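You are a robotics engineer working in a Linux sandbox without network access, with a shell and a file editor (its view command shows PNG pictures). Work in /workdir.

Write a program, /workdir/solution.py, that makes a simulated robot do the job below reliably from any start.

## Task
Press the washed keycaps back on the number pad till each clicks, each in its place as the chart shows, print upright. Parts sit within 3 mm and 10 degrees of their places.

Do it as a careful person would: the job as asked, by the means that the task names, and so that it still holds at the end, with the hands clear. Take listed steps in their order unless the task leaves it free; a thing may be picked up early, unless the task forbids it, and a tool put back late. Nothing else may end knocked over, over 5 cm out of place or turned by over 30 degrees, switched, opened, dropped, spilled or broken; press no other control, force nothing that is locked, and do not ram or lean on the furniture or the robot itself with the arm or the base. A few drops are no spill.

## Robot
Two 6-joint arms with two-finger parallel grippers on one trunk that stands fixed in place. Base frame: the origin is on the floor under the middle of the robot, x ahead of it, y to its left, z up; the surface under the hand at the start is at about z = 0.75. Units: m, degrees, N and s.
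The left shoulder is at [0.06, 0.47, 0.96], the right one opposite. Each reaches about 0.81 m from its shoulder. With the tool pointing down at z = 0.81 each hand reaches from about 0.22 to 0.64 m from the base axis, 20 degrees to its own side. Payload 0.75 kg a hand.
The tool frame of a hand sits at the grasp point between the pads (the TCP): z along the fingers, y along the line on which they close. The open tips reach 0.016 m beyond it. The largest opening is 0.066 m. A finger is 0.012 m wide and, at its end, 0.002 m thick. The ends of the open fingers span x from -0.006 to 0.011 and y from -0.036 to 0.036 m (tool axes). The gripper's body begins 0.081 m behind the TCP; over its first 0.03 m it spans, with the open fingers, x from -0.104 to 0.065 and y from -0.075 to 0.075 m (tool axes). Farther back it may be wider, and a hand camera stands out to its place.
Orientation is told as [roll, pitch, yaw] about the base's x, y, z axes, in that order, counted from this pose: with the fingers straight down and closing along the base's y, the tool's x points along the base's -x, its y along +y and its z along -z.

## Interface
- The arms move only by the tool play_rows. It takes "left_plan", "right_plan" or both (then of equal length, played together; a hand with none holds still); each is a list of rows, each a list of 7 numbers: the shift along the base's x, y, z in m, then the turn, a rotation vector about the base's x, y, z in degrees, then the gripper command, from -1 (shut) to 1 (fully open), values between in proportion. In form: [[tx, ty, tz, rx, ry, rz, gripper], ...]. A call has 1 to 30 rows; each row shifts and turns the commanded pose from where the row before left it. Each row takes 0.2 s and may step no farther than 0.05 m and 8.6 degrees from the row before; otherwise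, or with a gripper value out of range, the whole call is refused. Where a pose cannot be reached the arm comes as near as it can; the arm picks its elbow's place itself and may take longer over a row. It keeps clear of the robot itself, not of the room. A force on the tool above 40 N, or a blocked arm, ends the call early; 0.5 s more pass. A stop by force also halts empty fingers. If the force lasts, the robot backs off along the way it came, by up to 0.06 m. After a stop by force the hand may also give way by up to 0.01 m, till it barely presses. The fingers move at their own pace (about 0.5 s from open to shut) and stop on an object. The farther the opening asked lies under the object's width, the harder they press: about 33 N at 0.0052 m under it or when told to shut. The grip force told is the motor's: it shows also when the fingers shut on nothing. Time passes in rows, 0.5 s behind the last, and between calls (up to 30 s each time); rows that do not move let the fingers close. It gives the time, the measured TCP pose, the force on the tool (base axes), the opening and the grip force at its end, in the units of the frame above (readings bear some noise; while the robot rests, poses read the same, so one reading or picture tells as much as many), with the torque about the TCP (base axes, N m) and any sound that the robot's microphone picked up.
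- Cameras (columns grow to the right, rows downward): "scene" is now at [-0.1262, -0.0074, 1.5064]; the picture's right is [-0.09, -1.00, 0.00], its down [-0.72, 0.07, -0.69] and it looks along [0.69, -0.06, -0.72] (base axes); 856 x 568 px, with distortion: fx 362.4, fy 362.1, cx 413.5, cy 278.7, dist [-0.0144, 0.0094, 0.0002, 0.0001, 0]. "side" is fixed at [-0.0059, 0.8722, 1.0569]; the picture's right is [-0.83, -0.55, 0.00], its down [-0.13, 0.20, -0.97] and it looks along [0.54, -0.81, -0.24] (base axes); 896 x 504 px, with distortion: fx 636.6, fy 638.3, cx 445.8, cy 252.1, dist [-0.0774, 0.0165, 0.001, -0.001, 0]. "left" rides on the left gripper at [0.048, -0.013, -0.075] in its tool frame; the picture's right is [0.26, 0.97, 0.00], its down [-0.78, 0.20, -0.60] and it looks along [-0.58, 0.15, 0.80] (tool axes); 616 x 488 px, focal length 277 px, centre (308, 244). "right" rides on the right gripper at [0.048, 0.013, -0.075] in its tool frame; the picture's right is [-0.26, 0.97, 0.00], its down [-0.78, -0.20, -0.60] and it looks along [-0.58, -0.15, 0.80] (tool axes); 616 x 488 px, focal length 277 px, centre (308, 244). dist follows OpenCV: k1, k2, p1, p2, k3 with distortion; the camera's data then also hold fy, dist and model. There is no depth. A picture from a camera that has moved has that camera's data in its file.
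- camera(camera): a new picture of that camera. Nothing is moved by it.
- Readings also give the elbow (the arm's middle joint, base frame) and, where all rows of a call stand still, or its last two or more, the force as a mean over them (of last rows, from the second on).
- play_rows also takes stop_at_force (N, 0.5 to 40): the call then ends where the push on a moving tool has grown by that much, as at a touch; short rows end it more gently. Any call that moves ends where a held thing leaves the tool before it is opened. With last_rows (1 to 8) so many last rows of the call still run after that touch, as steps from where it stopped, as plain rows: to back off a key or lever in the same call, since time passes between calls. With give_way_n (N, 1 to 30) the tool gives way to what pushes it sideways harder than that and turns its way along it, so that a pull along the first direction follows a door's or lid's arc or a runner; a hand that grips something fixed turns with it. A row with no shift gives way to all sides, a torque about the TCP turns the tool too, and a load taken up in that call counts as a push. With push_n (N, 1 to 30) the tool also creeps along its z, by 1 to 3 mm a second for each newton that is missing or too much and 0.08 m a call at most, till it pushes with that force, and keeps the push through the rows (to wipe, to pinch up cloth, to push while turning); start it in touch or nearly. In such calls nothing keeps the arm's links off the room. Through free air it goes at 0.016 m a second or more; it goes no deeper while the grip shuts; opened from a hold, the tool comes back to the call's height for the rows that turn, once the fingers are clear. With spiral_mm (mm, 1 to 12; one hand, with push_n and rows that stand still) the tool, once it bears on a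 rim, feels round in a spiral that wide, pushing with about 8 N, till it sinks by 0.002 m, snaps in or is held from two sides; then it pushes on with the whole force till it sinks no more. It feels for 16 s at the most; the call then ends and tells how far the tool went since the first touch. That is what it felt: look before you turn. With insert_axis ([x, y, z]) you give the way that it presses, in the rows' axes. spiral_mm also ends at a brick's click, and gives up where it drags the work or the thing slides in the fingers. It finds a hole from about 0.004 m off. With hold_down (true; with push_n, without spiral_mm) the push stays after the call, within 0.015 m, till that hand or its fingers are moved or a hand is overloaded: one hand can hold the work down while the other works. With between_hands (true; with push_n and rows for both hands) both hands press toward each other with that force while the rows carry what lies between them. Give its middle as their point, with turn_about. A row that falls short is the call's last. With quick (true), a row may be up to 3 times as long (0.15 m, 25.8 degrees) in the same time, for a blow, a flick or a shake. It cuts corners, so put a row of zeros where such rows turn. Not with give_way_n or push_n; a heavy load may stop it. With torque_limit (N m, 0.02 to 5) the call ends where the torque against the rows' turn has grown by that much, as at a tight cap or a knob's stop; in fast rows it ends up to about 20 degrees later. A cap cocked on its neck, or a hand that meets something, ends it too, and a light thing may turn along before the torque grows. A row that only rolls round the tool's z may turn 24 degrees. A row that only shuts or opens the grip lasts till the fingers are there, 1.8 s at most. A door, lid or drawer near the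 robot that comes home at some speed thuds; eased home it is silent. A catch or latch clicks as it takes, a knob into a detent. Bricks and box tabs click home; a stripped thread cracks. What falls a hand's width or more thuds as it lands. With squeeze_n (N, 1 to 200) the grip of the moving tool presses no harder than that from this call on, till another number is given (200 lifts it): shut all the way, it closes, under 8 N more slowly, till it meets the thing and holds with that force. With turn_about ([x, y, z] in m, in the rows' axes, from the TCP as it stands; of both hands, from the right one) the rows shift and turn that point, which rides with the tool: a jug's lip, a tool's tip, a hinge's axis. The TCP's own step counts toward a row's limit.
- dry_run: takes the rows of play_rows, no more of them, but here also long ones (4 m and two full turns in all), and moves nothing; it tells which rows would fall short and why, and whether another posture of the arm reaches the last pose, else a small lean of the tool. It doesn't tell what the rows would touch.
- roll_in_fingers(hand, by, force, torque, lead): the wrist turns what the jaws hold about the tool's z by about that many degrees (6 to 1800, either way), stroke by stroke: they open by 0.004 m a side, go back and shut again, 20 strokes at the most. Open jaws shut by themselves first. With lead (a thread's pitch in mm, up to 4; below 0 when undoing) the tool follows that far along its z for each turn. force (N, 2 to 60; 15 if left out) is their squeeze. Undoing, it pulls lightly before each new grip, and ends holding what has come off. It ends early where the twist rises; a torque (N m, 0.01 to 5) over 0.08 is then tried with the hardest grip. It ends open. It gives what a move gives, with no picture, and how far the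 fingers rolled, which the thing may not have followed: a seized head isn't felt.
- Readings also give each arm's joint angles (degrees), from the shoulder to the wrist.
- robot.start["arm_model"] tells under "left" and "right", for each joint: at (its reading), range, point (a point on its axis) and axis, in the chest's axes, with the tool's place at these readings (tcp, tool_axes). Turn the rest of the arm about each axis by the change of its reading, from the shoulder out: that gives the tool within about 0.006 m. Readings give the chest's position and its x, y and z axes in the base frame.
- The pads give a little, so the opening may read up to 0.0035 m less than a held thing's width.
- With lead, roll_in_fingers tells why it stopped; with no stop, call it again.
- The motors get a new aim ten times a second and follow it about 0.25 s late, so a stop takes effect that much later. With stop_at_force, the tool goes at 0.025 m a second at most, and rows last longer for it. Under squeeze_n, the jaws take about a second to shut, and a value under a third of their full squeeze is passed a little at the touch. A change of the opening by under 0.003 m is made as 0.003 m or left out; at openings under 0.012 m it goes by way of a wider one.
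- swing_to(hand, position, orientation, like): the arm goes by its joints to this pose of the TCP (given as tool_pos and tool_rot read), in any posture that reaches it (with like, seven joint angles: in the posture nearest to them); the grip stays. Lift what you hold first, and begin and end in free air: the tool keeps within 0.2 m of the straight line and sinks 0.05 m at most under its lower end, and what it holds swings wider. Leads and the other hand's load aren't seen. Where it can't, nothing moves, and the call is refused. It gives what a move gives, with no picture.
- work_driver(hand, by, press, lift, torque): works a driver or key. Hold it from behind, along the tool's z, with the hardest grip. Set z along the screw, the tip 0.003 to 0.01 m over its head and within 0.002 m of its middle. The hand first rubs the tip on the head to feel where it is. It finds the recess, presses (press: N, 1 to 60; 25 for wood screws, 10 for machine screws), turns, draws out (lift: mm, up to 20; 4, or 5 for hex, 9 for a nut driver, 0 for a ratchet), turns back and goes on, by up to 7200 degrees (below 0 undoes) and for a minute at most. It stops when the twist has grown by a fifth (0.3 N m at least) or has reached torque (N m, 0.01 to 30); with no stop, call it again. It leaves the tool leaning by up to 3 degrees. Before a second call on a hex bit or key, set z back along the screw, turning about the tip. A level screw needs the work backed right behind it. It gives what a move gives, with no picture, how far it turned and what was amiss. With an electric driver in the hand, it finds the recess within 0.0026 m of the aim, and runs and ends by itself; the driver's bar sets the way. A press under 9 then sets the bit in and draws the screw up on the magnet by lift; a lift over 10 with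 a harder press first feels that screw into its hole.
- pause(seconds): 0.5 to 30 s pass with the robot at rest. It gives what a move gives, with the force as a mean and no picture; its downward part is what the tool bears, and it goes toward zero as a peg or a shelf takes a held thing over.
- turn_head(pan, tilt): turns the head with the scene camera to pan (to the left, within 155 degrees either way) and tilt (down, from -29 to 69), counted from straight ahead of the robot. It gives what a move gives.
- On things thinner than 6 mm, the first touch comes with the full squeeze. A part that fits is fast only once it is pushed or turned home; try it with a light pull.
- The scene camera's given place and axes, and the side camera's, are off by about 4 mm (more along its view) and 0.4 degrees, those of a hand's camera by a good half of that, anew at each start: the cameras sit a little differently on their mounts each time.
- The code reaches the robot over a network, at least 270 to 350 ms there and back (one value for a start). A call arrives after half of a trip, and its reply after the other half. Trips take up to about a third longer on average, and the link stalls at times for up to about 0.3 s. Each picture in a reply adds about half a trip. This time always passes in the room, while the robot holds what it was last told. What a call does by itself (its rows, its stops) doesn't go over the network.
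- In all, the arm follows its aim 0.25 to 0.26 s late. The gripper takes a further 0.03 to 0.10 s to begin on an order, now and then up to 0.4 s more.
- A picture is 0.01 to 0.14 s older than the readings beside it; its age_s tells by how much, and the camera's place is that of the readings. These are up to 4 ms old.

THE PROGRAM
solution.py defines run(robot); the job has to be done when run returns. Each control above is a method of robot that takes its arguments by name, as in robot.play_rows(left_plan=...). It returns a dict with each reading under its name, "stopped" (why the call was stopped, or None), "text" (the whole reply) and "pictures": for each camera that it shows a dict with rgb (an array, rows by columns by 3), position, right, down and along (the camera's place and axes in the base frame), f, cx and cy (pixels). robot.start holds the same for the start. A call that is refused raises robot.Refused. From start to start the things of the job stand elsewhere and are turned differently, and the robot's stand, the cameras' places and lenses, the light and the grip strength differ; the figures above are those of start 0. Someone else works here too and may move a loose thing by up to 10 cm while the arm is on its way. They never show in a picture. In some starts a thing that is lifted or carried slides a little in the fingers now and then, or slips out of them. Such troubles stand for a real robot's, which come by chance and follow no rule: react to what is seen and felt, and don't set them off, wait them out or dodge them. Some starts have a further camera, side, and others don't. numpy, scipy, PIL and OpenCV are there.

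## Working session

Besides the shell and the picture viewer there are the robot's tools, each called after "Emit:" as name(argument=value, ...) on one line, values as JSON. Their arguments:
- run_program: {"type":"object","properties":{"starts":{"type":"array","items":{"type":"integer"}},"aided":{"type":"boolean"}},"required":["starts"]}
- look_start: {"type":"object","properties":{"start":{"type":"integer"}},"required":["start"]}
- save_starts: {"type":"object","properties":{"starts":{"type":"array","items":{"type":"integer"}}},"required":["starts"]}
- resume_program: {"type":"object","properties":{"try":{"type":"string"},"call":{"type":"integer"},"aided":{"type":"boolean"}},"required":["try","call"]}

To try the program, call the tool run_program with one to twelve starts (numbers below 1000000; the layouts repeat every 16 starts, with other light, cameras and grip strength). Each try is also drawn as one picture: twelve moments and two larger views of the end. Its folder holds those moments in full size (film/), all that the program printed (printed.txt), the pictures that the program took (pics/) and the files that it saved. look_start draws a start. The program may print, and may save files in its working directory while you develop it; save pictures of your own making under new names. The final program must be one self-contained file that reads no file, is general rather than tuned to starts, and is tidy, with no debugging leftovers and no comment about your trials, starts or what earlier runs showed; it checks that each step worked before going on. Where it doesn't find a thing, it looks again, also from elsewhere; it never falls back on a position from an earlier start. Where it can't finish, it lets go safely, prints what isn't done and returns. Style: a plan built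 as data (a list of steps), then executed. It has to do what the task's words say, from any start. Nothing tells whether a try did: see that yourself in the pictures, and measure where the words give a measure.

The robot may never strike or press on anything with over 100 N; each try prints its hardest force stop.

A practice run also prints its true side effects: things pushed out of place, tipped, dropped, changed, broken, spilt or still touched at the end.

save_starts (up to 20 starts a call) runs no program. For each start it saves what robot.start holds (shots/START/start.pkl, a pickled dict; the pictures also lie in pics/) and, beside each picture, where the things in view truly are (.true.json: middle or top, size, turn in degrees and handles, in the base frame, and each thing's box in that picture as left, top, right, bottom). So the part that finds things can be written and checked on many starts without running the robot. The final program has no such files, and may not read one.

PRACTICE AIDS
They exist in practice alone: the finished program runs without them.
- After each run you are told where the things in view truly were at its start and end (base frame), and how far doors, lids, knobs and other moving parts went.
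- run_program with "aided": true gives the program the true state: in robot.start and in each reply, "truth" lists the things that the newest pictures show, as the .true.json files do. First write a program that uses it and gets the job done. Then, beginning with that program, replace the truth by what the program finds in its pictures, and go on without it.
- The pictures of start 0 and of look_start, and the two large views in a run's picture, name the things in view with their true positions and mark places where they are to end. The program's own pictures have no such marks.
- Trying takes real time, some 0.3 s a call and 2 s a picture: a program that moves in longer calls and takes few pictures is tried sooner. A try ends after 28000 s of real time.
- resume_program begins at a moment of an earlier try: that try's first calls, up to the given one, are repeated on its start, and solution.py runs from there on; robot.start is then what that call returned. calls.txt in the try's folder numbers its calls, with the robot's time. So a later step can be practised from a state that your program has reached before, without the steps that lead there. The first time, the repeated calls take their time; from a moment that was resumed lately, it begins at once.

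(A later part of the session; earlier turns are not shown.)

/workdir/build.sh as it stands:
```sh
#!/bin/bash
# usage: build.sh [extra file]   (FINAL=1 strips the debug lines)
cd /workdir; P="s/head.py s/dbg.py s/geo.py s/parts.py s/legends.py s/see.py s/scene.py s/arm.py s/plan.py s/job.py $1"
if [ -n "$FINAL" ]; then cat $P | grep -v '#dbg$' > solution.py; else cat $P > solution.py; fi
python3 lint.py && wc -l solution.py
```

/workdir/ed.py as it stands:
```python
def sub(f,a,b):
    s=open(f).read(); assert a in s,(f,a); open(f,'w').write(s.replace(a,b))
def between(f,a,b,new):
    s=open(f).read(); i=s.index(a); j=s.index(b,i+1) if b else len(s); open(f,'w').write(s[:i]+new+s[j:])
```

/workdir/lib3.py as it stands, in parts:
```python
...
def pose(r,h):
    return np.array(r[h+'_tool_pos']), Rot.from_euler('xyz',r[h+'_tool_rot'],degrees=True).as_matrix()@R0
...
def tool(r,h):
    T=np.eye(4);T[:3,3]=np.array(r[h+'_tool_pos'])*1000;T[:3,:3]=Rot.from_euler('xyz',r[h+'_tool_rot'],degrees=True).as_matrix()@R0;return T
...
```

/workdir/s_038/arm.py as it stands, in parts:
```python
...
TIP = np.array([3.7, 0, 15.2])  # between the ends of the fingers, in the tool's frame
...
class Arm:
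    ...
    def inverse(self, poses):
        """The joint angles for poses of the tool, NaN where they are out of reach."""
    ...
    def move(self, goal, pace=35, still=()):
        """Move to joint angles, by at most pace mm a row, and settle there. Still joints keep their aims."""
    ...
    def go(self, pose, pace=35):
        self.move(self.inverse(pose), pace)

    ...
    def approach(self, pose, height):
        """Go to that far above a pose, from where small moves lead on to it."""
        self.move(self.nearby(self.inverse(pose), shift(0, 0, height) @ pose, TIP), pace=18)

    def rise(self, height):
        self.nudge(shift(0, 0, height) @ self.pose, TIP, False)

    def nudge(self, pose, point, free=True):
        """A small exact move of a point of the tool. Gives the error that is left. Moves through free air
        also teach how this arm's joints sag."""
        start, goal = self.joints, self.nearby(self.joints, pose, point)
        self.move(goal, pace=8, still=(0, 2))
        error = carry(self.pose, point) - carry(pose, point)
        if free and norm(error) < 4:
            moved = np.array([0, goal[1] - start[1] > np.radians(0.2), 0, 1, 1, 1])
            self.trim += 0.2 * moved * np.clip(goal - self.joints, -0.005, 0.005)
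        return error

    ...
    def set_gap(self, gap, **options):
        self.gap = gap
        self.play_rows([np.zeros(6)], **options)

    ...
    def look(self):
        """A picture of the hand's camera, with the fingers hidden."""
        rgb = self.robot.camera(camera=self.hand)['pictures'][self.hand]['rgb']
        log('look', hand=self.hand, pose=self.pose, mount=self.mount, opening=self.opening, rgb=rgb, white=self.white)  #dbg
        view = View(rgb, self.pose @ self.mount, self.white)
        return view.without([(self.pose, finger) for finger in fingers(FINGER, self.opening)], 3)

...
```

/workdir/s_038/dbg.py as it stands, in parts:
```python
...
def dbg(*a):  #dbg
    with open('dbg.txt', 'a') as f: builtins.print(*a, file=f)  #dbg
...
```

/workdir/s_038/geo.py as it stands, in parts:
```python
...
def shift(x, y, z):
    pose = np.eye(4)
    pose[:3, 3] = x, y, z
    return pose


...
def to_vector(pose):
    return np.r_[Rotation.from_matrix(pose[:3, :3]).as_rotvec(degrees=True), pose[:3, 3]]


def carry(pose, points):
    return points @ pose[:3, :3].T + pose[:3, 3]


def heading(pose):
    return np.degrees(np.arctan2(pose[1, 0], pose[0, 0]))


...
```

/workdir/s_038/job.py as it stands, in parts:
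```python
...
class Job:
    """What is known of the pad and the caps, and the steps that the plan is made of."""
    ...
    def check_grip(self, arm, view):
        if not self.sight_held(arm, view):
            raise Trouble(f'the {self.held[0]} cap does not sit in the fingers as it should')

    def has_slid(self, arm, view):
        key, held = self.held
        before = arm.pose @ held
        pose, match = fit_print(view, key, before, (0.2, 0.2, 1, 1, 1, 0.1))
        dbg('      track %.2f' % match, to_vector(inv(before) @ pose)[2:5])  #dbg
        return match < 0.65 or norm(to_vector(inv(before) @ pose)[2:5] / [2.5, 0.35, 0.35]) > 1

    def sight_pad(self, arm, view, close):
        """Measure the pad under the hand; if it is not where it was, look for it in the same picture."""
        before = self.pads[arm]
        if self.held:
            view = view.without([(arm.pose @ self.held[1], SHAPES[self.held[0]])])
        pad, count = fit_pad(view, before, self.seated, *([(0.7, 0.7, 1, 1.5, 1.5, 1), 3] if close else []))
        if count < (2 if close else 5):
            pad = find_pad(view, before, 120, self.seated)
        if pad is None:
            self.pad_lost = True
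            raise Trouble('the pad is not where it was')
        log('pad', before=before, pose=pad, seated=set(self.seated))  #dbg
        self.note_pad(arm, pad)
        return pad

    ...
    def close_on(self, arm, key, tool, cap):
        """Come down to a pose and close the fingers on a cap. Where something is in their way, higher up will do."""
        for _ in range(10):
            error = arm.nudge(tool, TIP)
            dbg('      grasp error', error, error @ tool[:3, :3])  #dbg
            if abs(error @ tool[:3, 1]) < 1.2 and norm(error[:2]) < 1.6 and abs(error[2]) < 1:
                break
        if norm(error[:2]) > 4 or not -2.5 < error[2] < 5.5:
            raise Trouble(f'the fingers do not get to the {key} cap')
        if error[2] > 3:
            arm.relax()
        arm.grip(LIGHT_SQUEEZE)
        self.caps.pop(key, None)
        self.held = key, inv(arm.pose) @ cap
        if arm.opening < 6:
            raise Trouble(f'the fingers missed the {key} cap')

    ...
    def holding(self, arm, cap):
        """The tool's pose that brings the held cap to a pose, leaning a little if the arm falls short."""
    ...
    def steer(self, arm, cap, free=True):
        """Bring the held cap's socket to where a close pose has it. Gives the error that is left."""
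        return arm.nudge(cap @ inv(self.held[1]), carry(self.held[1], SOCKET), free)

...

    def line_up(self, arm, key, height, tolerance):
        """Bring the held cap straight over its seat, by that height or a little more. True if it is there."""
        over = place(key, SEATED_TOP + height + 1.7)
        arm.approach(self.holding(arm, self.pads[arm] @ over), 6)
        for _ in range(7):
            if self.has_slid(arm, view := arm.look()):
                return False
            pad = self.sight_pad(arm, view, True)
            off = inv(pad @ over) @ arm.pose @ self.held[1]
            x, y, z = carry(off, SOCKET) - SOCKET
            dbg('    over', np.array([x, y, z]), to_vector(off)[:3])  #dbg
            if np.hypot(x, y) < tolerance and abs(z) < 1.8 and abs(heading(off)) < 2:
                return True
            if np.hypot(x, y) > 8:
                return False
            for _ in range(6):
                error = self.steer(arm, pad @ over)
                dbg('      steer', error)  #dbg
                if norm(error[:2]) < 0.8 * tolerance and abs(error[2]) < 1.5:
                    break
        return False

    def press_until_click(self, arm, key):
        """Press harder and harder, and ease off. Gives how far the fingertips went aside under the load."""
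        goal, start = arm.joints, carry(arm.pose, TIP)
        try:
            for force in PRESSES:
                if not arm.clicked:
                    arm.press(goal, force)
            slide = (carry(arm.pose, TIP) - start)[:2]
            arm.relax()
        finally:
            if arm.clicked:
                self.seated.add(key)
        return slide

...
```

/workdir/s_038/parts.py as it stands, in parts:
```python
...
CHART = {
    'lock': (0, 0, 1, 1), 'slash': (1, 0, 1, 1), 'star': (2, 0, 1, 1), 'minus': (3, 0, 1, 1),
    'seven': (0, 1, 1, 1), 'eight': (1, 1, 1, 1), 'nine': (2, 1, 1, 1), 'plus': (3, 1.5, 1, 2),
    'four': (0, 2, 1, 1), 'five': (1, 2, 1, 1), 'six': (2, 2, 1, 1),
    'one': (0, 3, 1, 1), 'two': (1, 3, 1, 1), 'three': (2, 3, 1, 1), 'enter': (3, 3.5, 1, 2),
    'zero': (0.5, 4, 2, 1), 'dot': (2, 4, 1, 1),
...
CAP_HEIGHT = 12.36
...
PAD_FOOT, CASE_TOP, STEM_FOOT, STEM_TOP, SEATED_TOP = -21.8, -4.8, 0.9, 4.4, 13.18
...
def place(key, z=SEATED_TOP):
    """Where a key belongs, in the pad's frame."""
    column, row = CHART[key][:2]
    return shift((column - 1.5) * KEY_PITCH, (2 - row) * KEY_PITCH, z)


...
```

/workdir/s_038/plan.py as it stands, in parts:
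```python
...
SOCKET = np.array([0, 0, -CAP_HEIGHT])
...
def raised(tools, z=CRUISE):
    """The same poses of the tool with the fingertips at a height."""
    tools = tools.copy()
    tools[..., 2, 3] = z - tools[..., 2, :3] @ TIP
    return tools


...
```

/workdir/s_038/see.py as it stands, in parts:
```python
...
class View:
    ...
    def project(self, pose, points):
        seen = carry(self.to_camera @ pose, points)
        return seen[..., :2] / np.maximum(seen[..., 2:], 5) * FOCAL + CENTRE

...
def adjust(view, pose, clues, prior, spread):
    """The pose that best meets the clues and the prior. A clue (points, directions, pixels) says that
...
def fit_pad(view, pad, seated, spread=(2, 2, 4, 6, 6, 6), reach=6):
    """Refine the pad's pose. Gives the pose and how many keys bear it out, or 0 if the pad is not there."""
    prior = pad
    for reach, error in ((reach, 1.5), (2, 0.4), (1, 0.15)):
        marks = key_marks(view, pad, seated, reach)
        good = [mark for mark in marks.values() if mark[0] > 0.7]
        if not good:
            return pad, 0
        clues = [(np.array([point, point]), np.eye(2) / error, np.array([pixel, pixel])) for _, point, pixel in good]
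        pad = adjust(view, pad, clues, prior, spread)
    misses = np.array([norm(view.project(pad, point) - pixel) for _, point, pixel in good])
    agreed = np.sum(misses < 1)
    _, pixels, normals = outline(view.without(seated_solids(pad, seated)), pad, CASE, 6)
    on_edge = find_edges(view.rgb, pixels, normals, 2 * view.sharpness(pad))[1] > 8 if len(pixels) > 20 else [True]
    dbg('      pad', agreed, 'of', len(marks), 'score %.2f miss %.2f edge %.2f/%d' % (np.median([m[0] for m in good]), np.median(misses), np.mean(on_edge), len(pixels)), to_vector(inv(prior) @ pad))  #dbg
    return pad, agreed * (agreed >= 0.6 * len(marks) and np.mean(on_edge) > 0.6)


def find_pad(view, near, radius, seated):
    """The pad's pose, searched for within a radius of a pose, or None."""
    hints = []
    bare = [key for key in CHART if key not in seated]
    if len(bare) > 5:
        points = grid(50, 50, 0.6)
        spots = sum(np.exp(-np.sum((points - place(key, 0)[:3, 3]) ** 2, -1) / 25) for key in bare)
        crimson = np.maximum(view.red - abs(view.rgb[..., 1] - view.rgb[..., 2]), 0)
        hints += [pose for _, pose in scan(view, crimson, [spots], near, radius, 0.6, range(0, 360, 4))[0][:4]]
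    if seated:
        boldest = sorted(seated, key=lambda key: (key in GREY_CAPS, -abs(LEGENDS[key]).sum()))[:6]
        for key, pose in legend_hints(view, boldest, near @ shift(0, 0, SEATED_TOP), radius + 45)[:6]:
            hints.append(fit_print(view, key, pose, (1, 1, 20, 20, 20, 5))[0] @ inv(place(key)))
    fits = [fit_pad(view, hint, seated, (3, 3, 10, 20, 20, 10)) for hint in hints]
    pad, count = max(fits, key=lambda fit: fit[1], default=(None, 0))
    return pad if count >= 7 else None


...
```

View /workdir/v/a.png

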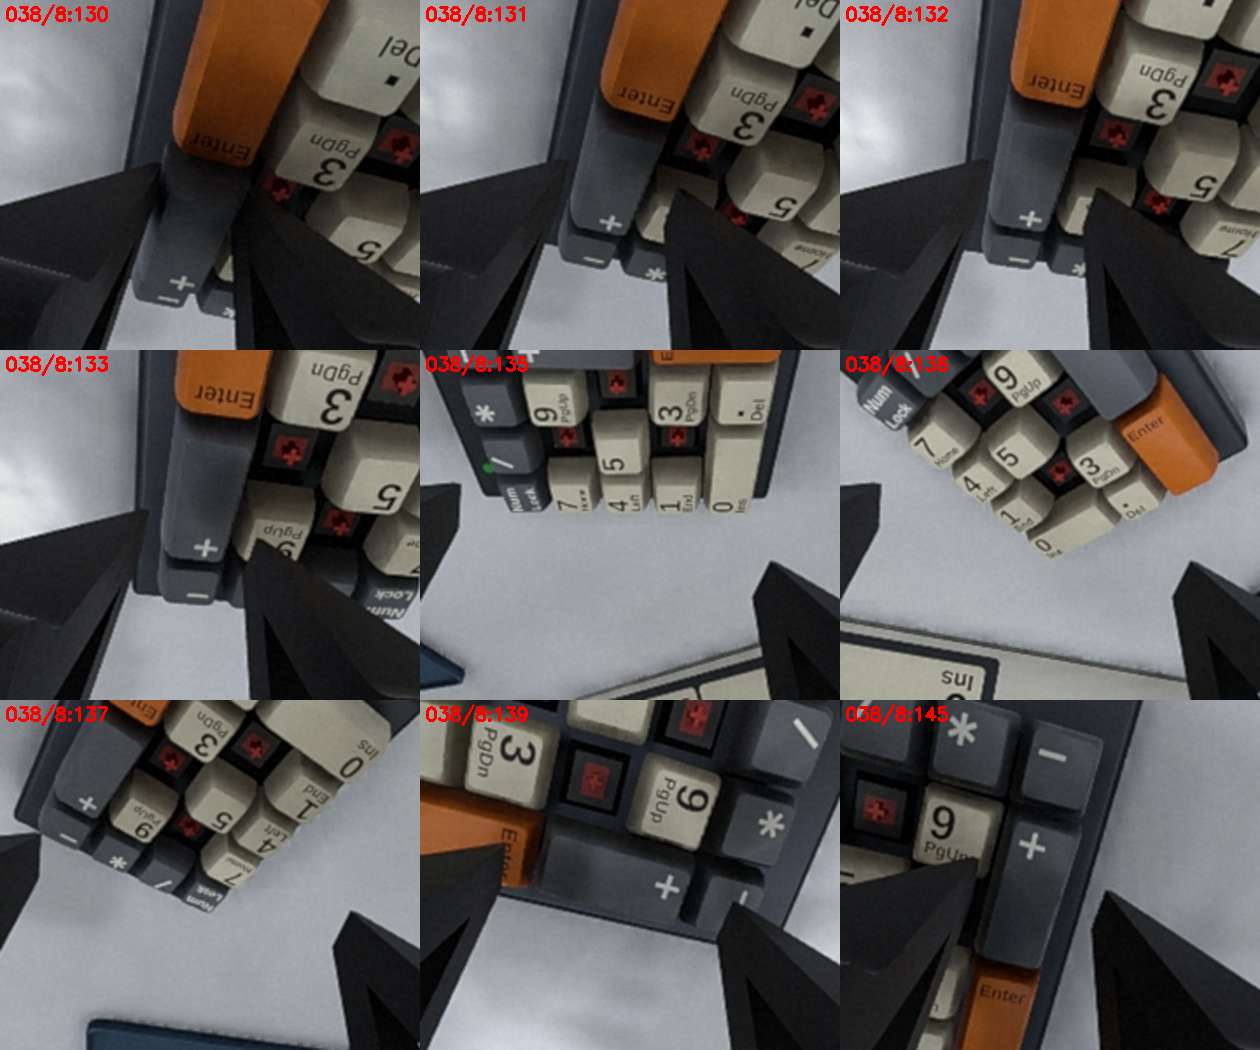

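```bash
cd /workdir && python - <<'E'
from ed import *
between('s/job.py','    def line_up(self','    def press_until_click','''    def line_up(self, arm, key, height, tolerance):
        """Bring the held cap straight over its seat, by that height or a little more. True if it is there.
        It is moved sideways while it is still higher than its neighbours."""
        over = place(key, SEATED_TOP + height + 1.7)
        arm.approach(self.holding(arm, self.pads[arm] @ over), max(6, CAP_HEIGHT + 3 - height))
        for _ in range(7):
            if self.has_slid(arm, view := arm.look()):
                return False
            pad = self.sight_pad(arm, view, True)
            off = inv(pad @ over) @ arm.pose @ self.held[1]
            x, y, z = carry(off, SOCKET) - SOCKET
            dbg('    over', np.array([x, y, z]), to_vector(off)[:3])  #dbg
            if np.hypot(x, y) < tolerance and abs(z) < 1.8 and abs(heading(off)) < 2:
                return True
            if np.hypot(x, y) > 10:
                return False
            for above, sideways, upright in [(z, 1.3, 4)] * bool(z > 4 and np.hypot(x, y) > 1.5) + [(0, 0.8 * tolerance, 1.5)]:
                for _ in range(6):
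                    error = self.steer(arm, shift(0, 0, above) @ pad @ over)
                    dbg('      steer', error)  #dbg
                    if norm(error[:2]) < sideways and abs(error[2]) < upright:
                        break
        return False

''')
sub('s/arm.py','if free and norm(error) < 4:','if free and max(norm(error[:2]), error[2]) < 4:')
sub('s/job.py','''            if abs(error @ tool[:3, 1]) < 1.2 and norm(error[:2]) < 1.6 and abs(error[2]) < 1:
                break
''','''            if abs(error @ tool[:3, 1]) < 1.2 and norm(error[:2]) < 1.6 and abs(error[2]) < 1.1:
                break
''')
sub('s/job.py','''        for _ in range(10):
            error = arm.nudge(tool, TIP)
''','''        for _ in range(10):
            if carry(arm.pose, TIP)[2] < carry(tool, TIP)[2] - 1.1:
                arm.rise(7)  # the shoulder sticks on smaller moves upwards
            error = arm.nudge(tool, TIP)
''')
sub('s/see.py','''    """Refine the pad's pose. Gives the pose and how many keys bear it out, or 0 if the pad is not there."""''',
'''    """Refine the pad's pose. Gives the pose and how many keys bear it out, or 0 if the pad is not there.
    Prints count double, since stems are all alike."""''')
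sub('s/see.py','''        good = [mark for mark in marks.values() if mark[0] > 0.7]
        if not good:
            return pad, 0
        clues = [(np.array([point, point]), np.eye(2) / error, np.array([pixel, pixel])) for _, point, pixel in good]
        pad = adjust(view, pad, clues, prior, spread)
    misses = np.array([norm(view.project(pad, point) - pixel) for _, point, pixel in good])
    agreed = np.sum(misses < 1)
''','''        good = {key: (point, pixel) for key, (score, point, pixel) in marks.items() if score > 0.7}
        if not good:
            return pad, 0
        clues = [(np.array([point, point]), np.eye(2) / error, np.array([pixel, pixel])) for point, pixel in good.values()]
        pad = adjust(view, pad, clues, prior, spread)
    agreed = [key for key, (point, pixel) in good.items() if norm(view.project(pad, point) - pixel) < 1]
''')
sub('s/see.py','''    dbg('      pad', agreed, 'of', len(marks), 'score %.2f miss %.2f edge %.2f/%d' % (np.median([m[0] for m in good]), np.median(misses), np.mean(on_edge), len(pixels)), to_vector(inv(prior) @ pad))  #dbg
    return pad, agreed * (agreed >= 0.6 * len(marks) and np.mean(on_edge) > 0.6)
''','''    dbg('      pad', len(agreed), 'of', len(marks), 'score %.2f edge %.2f/%d' % (np.median([marks[k][0] for k in good]), np.mean(on_edge), len(pixels)), to_vector(inv(prior) @ pad))  #dbg
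    if len(agreed) < max(0.6 * len(marks), 2) or np.mean(on_edge) < 0.55:
        return pad, 0
    return pad, sum(1 + (key in seated) for key in agreed)
''')
sub('s/job.py','if count < (2 if close else 5):','if count < (2 if close else 6):')
sub('s/see.py','return pad if count >= 7 else None','return pad if count >= 8 else None')
E
cat x/e8.py; cat x/e7.py; ./build.sh
```

```text
def run(robot):
    robot = Counting(robot)
    job = Job(robot)
    job.wake(); job.survey_table(); job.locate_caps(); job.locate_pad()
    rng = np.random.default_rng(1)
    keys = ['enter', 'plus', 'zero', 'lock', 'five', 'star', 'one', 'minus', 'nine', 'slash', 'two', 'dot']
    truth = lambda: robot.camera(camera='scene').get('truth', [])
    for n, key in enumerate(keys):
        try:
            if key not in job.caps: continue
            cap = job.caps[key]
            cost, arm, grip = min(((handling_costs(arm, cap @ g.tool, job.wall) + g.cost, arm, g) for arm in job.arms for g in grips(key) if g.aside == 0), key=lambda o: o[0])
            job.pick(arm, key, grip.tool)
            if n % 3 == 2:
                point = cap[:2, 3]
            else:
                spots = job.free_spots()
                spots = spots[(spots[:, 1, 3] * arm.side > -60) & (spots[:, 0, 3] > 290)]
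                point = spots[rng.integers(len(spots))][:2, 3]
            outward = np.degrees(np.arctan2(*(point - arm.shoulder[:2])[::-1]))
            tool = raised(shift(*point, 0) @ yaw(outward + rng.uniform(-40, 40)) @ pitch(rng.choice([-25, 25])) @ DOWN, TABLE + rng.uniform(35, 70))
            arm.go(tool)
            job.let_go(arm, 20)
            job.caps['x' + key] = shift(*point, 760)
            arm.go(raised(arm.pose))
        except Trouble as t:
            dbg('TROUBLE', t); job.recover()
    job.rest()
    job.caps = {}
    dbg('CHECK', checkpoint(job))
    things = truth()
    for t in things:
        if t['name'].split()[0] in keys:
            dbg('THING', t['name'], t['centre'], t['yaw'], t['tilt'])
            if sight := job.look_at(1000 * np.array(t['centre'][:2]) + rng.uniform(-30, 30, 2), angles=(rng.uniform(-60, 60), 0, 45, -45)):
                log('truth', things=things, key=t['name'].split()[0])
                dbg('CHECK', checkpoint(job))
    job.rest()


def run(robot):
    robot = Counting(robot)
    job = restore(robot, '034_start8', 218)
    key = 'five'
    for arm, quarter, lean in ((job.arms[0], 0, 20), (job.arms[1], 270, -20)):
        job.use(arm)
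        arm.gap = 24
        tool = job.pads[arm] @ place(key, SEATED_TOP + GRIP_DEPTH) @ grip_pose(quarter, lean)
        dbg('TRY', quarter, lean, np.degrees(arm.inverse(tool)))
        arm.go(raised(tool)); job.sight_pad(arm, arm.look(), False)
        tool = job.pads[arm] @ place(key, SEATED_TOP + GRIP_DEPTH) @ grip_pose(quarter, lean)
        arm.approach(tool, 12)
        off = job.sight_on_stem(arm, key)
        tip = contact(arm.pose)
        arm.set_gap(0)
        for dx, dy in (-1, 0), (-2, 0), (-3, 0), (-4, 0), (0, 0), (1, 0), (2, 0), (-2, 1.5), (-2, -1.5), (-2, 3), (-2, -3):
            seat = job.pads[arm] @ place(key) @ yaw(quarter if lean > 0 else quarter + 180)
            on_top = shift(*(seat @ shift(dx, dy, 0))[:3, 3] - carry(arm.pose, tip)) @ arm.pose
            for height, tolerance in (4, 0.8), (0, 2.5):
                for _ in range(6):
                    error = arm.nudge(shift(0, 0, height) @ on_top, tip, height > 0)
                    if norm(error[:2]) < tolerance: break
            goal = arm.joints
            a = carry(inv(seat) @ arm.pose, tip)
            arm.press(goal, 12)
            b = carry(inv(seat) @ arm.pose, tip)
            r = robot.camera(camera=arm.hand)
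            dbg('   AT', (dx, dy), a, b - a, [(t['tilt']) for t in r.get('truth', []) if t['name'][:4] in ('five',)], np.array(arm.reply[arm.hand + '_contact_force']) @ seat[:3, :3])
            if arm.clicked: return
            arm.relax(); arm.rise(5)
        arm.rise(15); arm.go(raised(arm.pose))
1762 solution.py
```

```bash
cd /workdir && cat > x/e9.py <<'E'

_rng = None
_fate = {}
def _drop(job, arm, key, where):
    _fate[key] = None
    arm.set_gap(arm.opening + 8); arm.set_gap(0)
    job.robot.pause(seconds=1)
    t = [t for t in job.robot.camera(camera='scene').get('truth', []) if t['name'].startswith(key)]
    dbg('STRAY DROP', key, where, [(np.round(1000 * np.array(t['centre'])), t['yaw'], t['tilt']) for t in t], carry(inv(job.pads[arm]), 1000 * np.array(t[0]['centre'])) if t else None)
_pick, _hover, _line_up = Job.pick, Job.hover, Job.line_up
def pick(self, arm, key, tool):
    global _rng
    if _rng is None:
        _rng = np.random.default_rng(int(1e4 * abs(self.robot.start['left_tool_pos'][0] + self.robot.start['right_tool_pos'][1])) + 1)
        _fate.update({k: _rng.choice(list('ABCCD') + [None] * 5) for k in CHART})
    _pick(self, arm, key, tool)
    if _fate[key] == 'A':
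        _drop(self, arm, key, 'A')
        self.check_grip(arm, arm.look())
def hover(self, arm, key):
    goal = raised(self.holding(arm, self.pads[arm] @ place(key)))
    if _fate[key] == 'B':
        q = arm.inverse(goal); arm.move(q + _rng.uniform(0.1, 0.5) * (arm.joints - q)); _drop(self, arm, key, 'B')
    if _fate[key] == 'C':
        arm.go(shift(*_rng.uniform(-12, 12, 2), 0) @ goal); _drop(self, arm, key, 'C')
    _hover(self, arm, key)
    if _fate[key] == 'D':
        arm.approach(self.holding(arm, self.pads[arm] @ place(key, SEATED_TOP + 6)), 13); _drop(self, arm, key, 'D')
Job.pick, Job.hover = pick, hover
E
./build.sh x/e9.py
```

```text
1791 solution.py
```

Emit:
run_program(starts=[0,2,4,6,7,9], aided=true)

```text
start 0: the program ran to its end; ended at 3546 s after 1624 calls; force stops 0; side effects: cloth was pushed out of place; picture: runs/039_start0/film.png
truly, at the start (base frame, m): number pad middle [0.454, 0.139, 0.758], turned -14.0 degrees; lock keycap middle [0.465, 0.353, 0.76], turned -102.0 degrees; slash keycap middle [0.386, -0.116, 0.76], turned -88.0 degrees; star keycap middle [0.523, 0.482, 0.76], turned -101.0 degrees; minus keycap middle [0.445, -0.112, 0.76], turned -17.0 degrees; seven keycap middle [0.386, -0.179, 0.76], turned -97.0 degrees; eight keycap middle [0.506, -0.235, 0.76], turned -77.0 degrees; nine keycap middle [0.404, 0.414, 0.76], turned 168.0 degrees; plus keycap middle [0.522, 0.411, 0.76], turned -104.0 degrees; four keycap middle [0.443, -0.175, 0.76], turned -86.0 degrees; five keycap middle [0.468, 0.484, 0.76], turned -96.0 degrees; six keycap middle [0.448, -0.238, 0.76], turned 4.0 degrees; one keycap middle [0.5, -0.172, 0.76], turned -65.0 degrees; two keycap middle [0.408, 0.481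, 0.76], turned -68.0 degrees; three keycap middle [0.467, 0.417, 0.76], turned -177.0 degrees; enter keycap middle [0.523, 0.351, 0.76], turned -75.0 degrees
truly, at the end (base frame, m): number pad middle [0.454, 0.139, 0.758], turned -13.0 degrees; lock keycap middle [0.434, 0.179, 0.778], turned -14.0 degrees; slash keycap middle [0.452, 0.174, 0.778], turned -12.0 degrees; star keycap middle [0.471, 0.17, 0.778], turned -13.0 degrees; minus keycap middle [0.509, 0.1, 0.759], turned -33.0 degrees; seven keycap middle [0.429, 0.16, 0.778], turned -14.0 degrees; eight keycap middle [0.506, -0.235, 0.76], turned -77.0 degrees; nine keycap middle [0.466, 0.152, 0.778], turned -15.0 degrees; plus keycap middle [0.522, 0.411, 0.76], turned -104.0 degrees; four keycap middle [0.425, 0.142, 0.778], turned -13.0 degrees; five keycap middle [0.444, 0.137, 0.778], turned -13.0 degrees; six keycap middle [0.448, -0.238, 0.76], turned 4.0 degrees; one keycap middle [0.5, -0.172, 0.76], turned -65.0 degrees; two keycap middle [0.408, 0.481, 0.76], turned -68.0 degrees; three keycap middle [0.458, 0.115, 0.778], turned -13.0 degrees; enter keycap middle [0.618, 0.084, 0.759], turned -161.0 degrees
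Trouble: the four cap does not sit in the fingers as it should.
Trouble: the dot cap does not sit in the fingers as it should.
Trouble: the slash cap does not sit in the fingers as it should.
Trouble: the minus cap does not sit in the fingers as it should.
Trouble: the minus cap is out of reach.
Trouble: the fingers missed the minus cap.
Trouble: the fingers missed the minus cap.
Trouble: the fingers missed the minus cap.
Trouble: the fingers missed the minus cap.
Trouble: the nine cap does not sit in the fingers as it should.
Trouble: the left arm was stopped in row 6 (left hand): the held thing left the tool; the commanded pose is now the measured one.
Trouble: the enter cap does not sit in the fingers as it should.
Trouble: the enter cap is not to be found.
Not done: these caps are not on the pad: minus, eight, plus, six, one, two, enter, zero

start 2: the program ran to its end; ended at 1352 s after 688 calls; force stops 0; side effects: none; picture: runs/039_start2/film.png
truly, at the start (base frame, m): number pad middle [0.444, 0.182, 0.758], turned -161.0 degrees; lock keycap middle [0.465, 0.353, 0.76], turned -102.0 degrees; slash keycap middle [0.414, -0.122, 0.76], turned -90.0 degrees; star keycap middle [0.523, 0.482, 0.76], turned -101.0 degrees; minus keycap middle [0.473, -0.119, 0.76], turned -18.0 degrees; seven keycap middle [0.413, -0.185, 0.76], turned -98.0 degrees; eight keycap middle [0.531, -0.244, 0.76], turned -78.0 degrees; nine keycap middle [0.404, 0.414, 0.76], turned 168.0 degrees; plus keycap middle [0.522, 0.411, 0.76], turned -104.0 degrees; four keycap middle [0.47, -0.182, 0.76], turned -88.0 degrees; five keycap middle [0.468, 0.484, 0.76], turned -96.0 degrees; six keycap middle [0.473, -0.245, 0.76], turned 3.0 degrees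; one keycap middle [0.527, -0.181, 0.76], turned -66.0 degrees; two keycap middle [0.408, 0.481, 0.76], turned -68.0 degrees; three keycap middle [0.467, 0.417, 0.76], turned -177.0 degrees; enter keycap middle [0.523, 0.351, 0.76], turned -75.0 degrees
truly, at the end (base frame, m): number pad middle [0.443, 0.183, 0.758], turned -160.0 degrees; lock keycap middle [0.482, 0.16, 0.778], turned -161.0 degrees; slash keycap middle [0.464, 0.154, 0.778], turned -160.0 degrees; star keycap middle [0.446, 0.147, 0.778], turned -160.0 degrees; minus keycap middle [0.428, 0.141, 0.778], turned -160.0 degrees; seven keycap middle [0.475, 0.178, 0.778], turned -161.0 degrees; eight keycap middle [0.531, -0.244, 0.76], turned -78.0 degrees; nine keycap middle [0.439, 0.165, 0.778], turned -161.0 degrees; plus keycap middle [0.529, 0.407, 0.76], turned -103.0 degrees; four keycap middle [0.469, 0.196, 0.778], turned -160.0 degrees; five keycap middle [0.451, 0.19, 0.778], turned -160.0 degrees; six keycap middle [0.473, -0.245, 0.76], turned 3.0 degrees; one keycap middle [0.586, 0.079, 0.756], turned 119.0 degrees; two keycap middle [0.413, 0.475, 0.76], turned -67.0 degrees; three keycap middle [0.427, 0.201, 0.778], turned -161.0 degrees; enter keycap middle [0.406, 0.204, 0.778], turned -161.0 degrees
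Trouble: the dot cap does not sit in the fingers as it should.
Trouble: the fingers missed the dot cap.
Trouble: the fingers do not get to the dot cap.
Trouble: the fingers do not get to the dot cap.
Trouble: the fingers do not get to the dot cap.
Trouble: the fingers do not get to the dot cap.
Trouble: the five cap does not sit in the fingers as it should.
Trouble: the enter cap does not sit in the fingers as it should.
Trouble: the one cap does not sit in the fingers as it should.
Trouble: the one cap is not to be found.
Not done: these caps are not on the pad: eight, plus, six, one, two, dot

start 4: the program ran to its end; ended at 2418 s after 1116 calls; force stops 2, the hardest at 41 N; side effects: none; picture: runs/039_start4/film.png
truly, at the start (base frame, m): number pad middle [0.539, 0.185, 0.758], turned -5.0 degrees; lock keycap middle [0.51, 0.394, 0.76], turned -98.0 degrees; slash keycap middle [0.445, -0.022, 0.76], turned -100.0 degrees; star keycap middle [0.561, 0.526, 0.76], turned -98.0 degrees; minus keycap middle [0.504, -0.03, 0.76], turned -29.0 degrees; seven keycap middle [0.433, -0.083, 0.76], turned -109.0 degrees; eight keycap middle [0.538, -0.164, 0.76], turned -89.0 degrees; nine keycap middle [0.445, 0.452, 0.76], turned 172.0 degrees; plus keycap middle [0.564, 0.455, 0.76], turned -101.0 degrees; four keycap middle [0.489, -0.091, 0.76], turned -98.0 degrees; five keycap middle [0.505, 0.525, 0.76], turned -92.0 degrees; six keycap middle [0.481, -0.154, 0.76], turned -8.0 degrees; one keycap middle [0.545, -0.101, 0.76], turned -77.0 degrees; two keycap middle [0.445, 0.518, 0.76], turned -65.0 degrees; three keycap middle [0.508, 0.458, 0.76], turned -173.0 degrees; enter keycap middle [0.568, 0.395, 0.76], turned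 -71.0 degrees
truly, at the end (base frame, m): number pad middle [0.543, 0.182, 0.758], turned -7.0 degrees; lock keycap middle [0.519, 0.219, 0.778], turned -7.0 degrees; slash keycap middle [0.538, 0.217, 0.778], turned -7.0 degrees; star keycap middle [0.557, 0.214, 0.778], turned -8.0 degrees; minus keycap middle [0.575, 0.212, 0.778], turned -6.0 degrees; seven keycap middle [0.516, 0.2, 0.778], turned -8.0 degrees; eight keycap middle [0.538, -0.164, 0.76], turned -89.0 degrees; nine keycap middle [0.625, 0.102, 0.756], turned -150.0 degrees; plus keycap middle [0.564, 0.455, 0.76], turned -101.0 degrees; four keycap middle [0.514, 0.182, 0.778], turned -8.0 degrees; five keycap middle [0.533, 0.179, 0.778], turned -7.0 degrees; six keycap middle [0.481, -0.154, 0.76], turned -8.0 degrees; one keycap middle [0.546, -0.102, 0.76], turned -77.0 degrees; two keycap middle [0.445, 0.518, 0.76], turned -65.0 degrees; three keycap middle [0.549, 0.158, 0.778], turned -9.0 degrees; enter keycap middle [0.567, 0.146, 0.778], turned -7.0 degrees
Trouble: the star cap does not sit in the fingers as it should.
Trouble: the fingers do not get to the star cap.
Trouble: the dot cap does not sit in the fingers as it should.
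Trouble: the slash cap does not sit in the fingers as it should.
Trouble: the fingers do not get to the minus cap.
Trouble: the nine cap does not sit in the fingers as it should.
Trouble: the nine cap is not to be found.
Trouble: the zero cap is not where it was.
Trouble: the zero cap does not sit in the fingers as it should.
Trouble: the fingers do not get to the zero cap.
Trouble: the zero cap is not where it was.
Trouble: the left arm was stopped in row 5 (left hand): the force on the tool passed its limit at 41 N (the readings are from after the stop); the commanded pose is now the measured one.
Trouble: the left arm was stopped in row 4 (left hand): the force on the tool passed its limit at 40 N (the readings are from after the stop); the commanded pose is now the measured one.
Not done: these caps are not on the pad: eight, nine, plus, six, one, two, zero

start 6: the program ran to its end; ended at 2338 s after 1187 calls; force stops 3, the hardest at 56 N; side effects: none; picture: runs/039_start6/film.png
truly, at the start (base frame, m): number pad middle [0.485, 0.102, 0.758], turned 57.0 degrees; lock keycap middle [0.5, 0.391, 0.76], turned -105.0 degrees; slash keycap middle [0.44, -0.125, 0.76], turned -89.0 degrees; star keycap middle [0.565, 0.517, 0.76], turned -104.0 degrees; minus keycap middle [0.499, -0.122, 0.76], turned -17.0 degrees; seven keycap middle [0.44, -0.188, 0.76], turned -97.0 degrees; eight keycap middle [0.559, -0.245, 0.76], turned -77.0 degrees; nine keycap middle [0.442, 0.456, 0.76], turned 165.0 degrees; plus keycap middle [0.56, 0.446, 0.76], turned -107.0 degrees; four keycap middle [0.496, -0.184, 0.76], turned -87.0 degrees; five keycap middle [0.509, 0.522, 0.76], turned -99.0 degrees; six keycap middle [0.501, -0.247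, 0.76], turned 4.0 degrees; one keycap middle [0.553, -0.182, 0.76], turned -65.0 degrees; two keycap middle [0.449, 0.522, 0.76], turned -71.0 degrees; three keycap middle [0.505, 0.455, 0.76], turned -180.0 degrees; enter keycap middle [0.558, 0.386, 0.76], turned -78.0 degrees
truly, at the end (base frame, m): number pad middle [0.482, 0.104, 0.758], turned 57.0 degrees; lock keycap middle [0.437, 0.099, 0.778], turned 58.0 degrees; slash keycap middle [0.448, 0.115, 0.778], turned 58.0 degrees; star keycap middle [0.458, 0.131, 0.778], turned 58.0 degrees; minus keycap middle [0.469, 0.147, 0.778], turned 58.0 degrees; seven keycap middle [0.476, 0.025, 0.756], turned 134.0 degrees; eight keycap middle [0.559, -0.245, 0.76], turned -77.0 degrees; nine keycap middle [0.474, 0.12, 0.778], turned 58.0 degrees; plus keycap middle [0.56, 0.446, 0.76], turned -107.0 degrees; four keycap middle [0.469, 0.078, 0.778], turned 57.0 degrees; five keycap middle [0.48, 0.094, 0.778], turned 56.0 degrees; six keycap middle [0.501, -0.247, 0.76], turned 4.0 degrees; one keycap middle [0.29, -0.031, 0.756], turned 26.0 degrees; two keycap middle [0.449, 0.522, 0.76], turned -71.0 degrees; three keycap middle [0.506, 0.099, 0.778], turned 57.0 degrees; enter keycap middle [0.524, 0.11, 0.778], turned 55.0 degrees
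Trouble: the lock cap does not sit in the fingers as it should.
Trouble: the star cap does not sit in the fingers as it should.
Trouble: the fingers missed the star cap.
Trouble: the left arm was stopped in row 3 (left hand): the force on the tool passed its limit at 49 N (the readings are from after the stop); the commanded pose is now the measured one.
Trouble: the pad is not where it was.
Trouble: the slash cap is not where it was.
Trouble: the slash cap does not sit in the fingers as it should.
Trouble: the three cap does not sit in the fingers as it should.
Trouble: the fingers do not get to the nine cap.
Trouble: the seven cap does not sit in the fingers as it should.
Trouble: the fingers missed the seven cap.
Trouble: the seven cap is not where it was.
Trouble: the seven cap is not where it was.
Trouble: the seven cap is not where it was.
Trouble: the seven cap is not where it was.
Trouble: the enter cap does not sit in the fingers as it should.
Trouble: the enter cap is held so that the fingers have no room.
Trouble: the enter cap does not sit in the fingers as it should.
Trouble: the zero cap does not sit in the fingers as it should.
Trouble: the one cap does not sit in the fingers as it should.
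Trouble: the one cap is not where it was.
Trouble: the right arm was stopped in row 5 (right hand): the force on the tool passed its limit at 44 N (the readings are from after the stop); the commanded pose is now the measured one.
Trouble: the one cap is not where it was.
Trouble: the right arm was stopped in row 5 (right hand): the force on the tool passed its limit at 56 N (the readings are from after the stop); the commanded pose is now the measured one.
Trouble: the one cap is not where it was.
Not done: these caps are not on the pad: seven, eight, plus, six, one, two

start 7: the program ran to its end; ended at 2264 s after 1129 calls; force stops 4, the hardest at 50 N; side effects: none; picture: runs/039_start7/film.png
truly, at the start (base frame, m): number pad middle [0.544, 0.131, 0.758], turned 171.0 degrees; lock keycap middle [0.551, 0.345, 0.76], turned -96.0 degrees; slash keycap middle [0.501, -0.132, 0.76], turned -85.0 degrees; star keycap middle [0.596, 0.478, 0.76], turned -95.0 degrees; minus keycap middle [0.56, -0.125, 0.76], turned -14.0 degrees; seven keycap middle [0.505, -0.194, 0.76], turned -94.0 degrees; eight keycap middle [0.628, -0.245, 0.76], turned -74.0 degrees; nine keycap middle [0.483, 0.399, 0.76], turned 174.0 degrees; plus keycap middle [0.602, 0.408, 0.76], turned -98.0 degrees; four keycap middle [0.561, -0.188, 0.76], turned -83.0 degrees; five keycap middle [0.54, 0.475, 0.76], turned -90.0 degrees; six keycap middle [0.57, -0.25, 0.76], turned 7.0 degrees; one keycap middle [0.618, -0.182, 0.76], turned -62.0 degrees; two keycap middle [0.481, 0.466, 0.76], turned -62.0 degrees; three keycap middle [0.546, 0.408, 0.76], turned -171.0 degrees; enter keycap middle [0.609, 0.348, 0.76], turned -69.0 degrees
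truly, at the end (base frame, m): number pad middle [0.537, 0.135, 0.758], turned 168.0 degrees; lock keycap middle [0.558, 0.096, 0.778], turned 171.0 degrees; slash keycap middle [0.5, 0.03, 0.756], turned -147.0 degrees; star keycap middle [0.521, 0.104, 0.778], turned 166.0 degrees; minus keycap middle [0.502, 0.108, 0.778], turned 169.0 degrees; seven keycap middle [0.319, -0.322, 0.759], turned -149.0 degrees; eight keycap middle [0.629, -0.243, 0.76], turned -74.0 degrees; nine keycap middle [0.525, 0.122, 0.778], turned 167.0 degrees; plus keycap middle [0.602, 0.408, 0.76], turned -98.0 degrees; four keycap middle [0.566, 0.133, 0.778], turned 170.0 degrees; five keycap middle [0.547, 0.137, 0.778], turned 169.0 degrees; six keycap middle [0.571, -0.248, 0.76], turned 7.0 degrees; one keycap middle [0.62, -0.181, 0.76], turned -62.0 degrees; two keycap middle [0.481, 0.466, 0.76], turned -62.0 degrees; three keycap middle [0.532, 0.16, 0.778], turned 165.0 degrees; enter keycap middle [0.609, 0.348, 0.76], turned -69.0 degrees
Trouble: the four cap does not sit in the fingers as it should.
Trouble: the star cap does not sit in the fingers as it should.
Trouble: the slash cap does not sit in the fingers as it should.
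Trouble: the slash cap is not where it was.
Trouble: the fingers do not get to the slash cap.
Trouble: the slash cap is not where it was.
Trouble: the slash cap is not where it was.
Trouble: the slash cap is not where it was.
Trouble: the fingers do not get to the minus cap.
Trouble: the fingers do not get to the minus cap.
Trouble: the minus cap does not sit in the fingers as it should.
Trouble: the fingers do not get to the minus cap.
Trouble: the minus cap did not find its stem.
Trouble: the three cap does not sit in the fingers as it should.
Trouble: the nine cap does not sit in the fingers as it should.
Trouble: the seven cap does not sit in the fingers as it should.
Trouble: the right arm was stopped in row 3 (right hand): the force on the tool passed its limit at 40 N (the readings are from after the stop); the commanded pose is now the measured one.
Trouble: the fingers closed on something other than the seven cap.
Trouble: the right arm was stopped in row 3 (right hand): the force on the tool passed its limit at 42 N (the readings are from after the stop); the commanded pose is now the measured one.
Trouble: the right arm was stopped in row 3 (right hand): the force on the tool passed its limit at 40 N (the readings are from after the stop); the commanded pose is now the measured one.
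Trouble: the right arm was stopped in row 3 (right hand): the force on the tool passed its limit at 50 N (the readings are from after the stop); the commanded pose is now the measured one.
Not done: these caps are not on the pad: slash, seven, eight, plus, six, one, two, enter, zero

start 9: the program ran to its end; ended at 1082 s after 523 calls; force stops 0; side effects: none; picture: runs/039_start9/film.png
truly, at the start (base frame, m): number pad middle [0.425, 0.008, 0.758], turned 31.0 degrees; lock keycap middle [0.465, 0.203, 0.76], turned -102.0 degrees; slash keycap middle [0.4, -0.283, 0.76], turned -83.0 degrees; star keycap middle [0.523, 0.332, 0.76], turned -101.0 degrees; minus keycap middle [0.458, -0.274, 0.76], turned -12.0 degrees; seven keycap middle [0.406, -0.345, 0.76], turned -92.0 degrees; eight keycap middle [0.53, -0.391, 0.76], turned -72.0 degrees; nine keycap middle [0.404, 0.264, 0.76], turned 168.0 degrees; plus keycap middle [0.522, 0.261, 0.76], turned -104.0 degrees; four keycap middle [0.462, -0.336, 0.76], turned -81.0 degrees; five keycap middle [0.468, 0.334, 0.76], turned -96.0 degrees; six keycap middle [0.472, -0.399, 0.76], turned 9.0 degrees; one keycap middle [0.518, -0.329, 0.76], turned -60.0 degrees; two keycap middle [0.408, 0.331, 0.76], turned -68.0 degrees; three keycap middle [0.467, 0.267, 0.76], turned -177.0 degrees; enter keycap middle [0.523, 0.201, 0.76], turned -75.0 degrees
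truly, at the end (base frame, m): number pad middle [0.427, 0.006, 0.758], turned 35.0 degrees; lock keycap middle [0.384, 0.018, 0.778], turned 36.0 degrees; slash keycap middle [0.4, 0.029, 0.778], turned 34.0 degrees; star keycap middle [0.415, 0.04, 0.778], turned 35.0 degrees; minus keycap middle [0.442, 0.041, 0.776], turned 35.0 degrees; seven keycap middle [0.407, -0.345, 0.76], turned -92.0 degrees; eight keycap middle [0.531, -0.392, 0.76], turned -72.0 degrees; nine keycap middle [0.404, 0.264, 0.76], turned 168.0 degrees; plus keycap middle [0.522, 0.26, 0.76], turned -104.0 degrees; four keycap middle [0.406, -0.013, 0.778], turned 36.0 degrees; five keycap middle [0.422, -0.002, 0.778], turned 36.0 degrees; six keycap middle [0.474, -0.399, 0.76], turned 9.0 degrees; one keycap middle [0.52, -0.329, 0.76], turned -60.0 degrees; two keycap middle [0.408, 0.331, 0.76], turned -68.0 degrees; three keycap middle [0.467, 0.267, 0.76], turned -177.0 degrees; enter keycap middle [0.523, 0.201, 0.76], turned -75.0 degrees
Trouble: the four cap does not sit in the fingers as it should.
Trouble: the dot cap does not sit in the fingers as it should.
Trouble: the fingers do not get to the dot cap.
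Trouble: the dot cap is not where it was.
Trouble: the fingers do not get to the dot cap.
Trouble: the dot cap is not where it was.
Trouble: the fingers do not get to the dot cap.
Trouble: the five cap does not sit in the fingers as it should.
Trouble: the fingers do not get to the slash cap.
Trouble: the minus cap does not sit in the fingers as it should.
Trouble: the minus cap or its place is out of reach.
Trouble: the minus cap or its place is out of reach.
Trouble: the minus cap or its place is out of reach.
Trouble: the minus cap or its place is out of reach.
Trouble: the minus cap or its place is out of reach.
Not done: these caps are not on the pad: minus, seven, eight, nine, plus, six, one, two, three, enter, zero, dot
```

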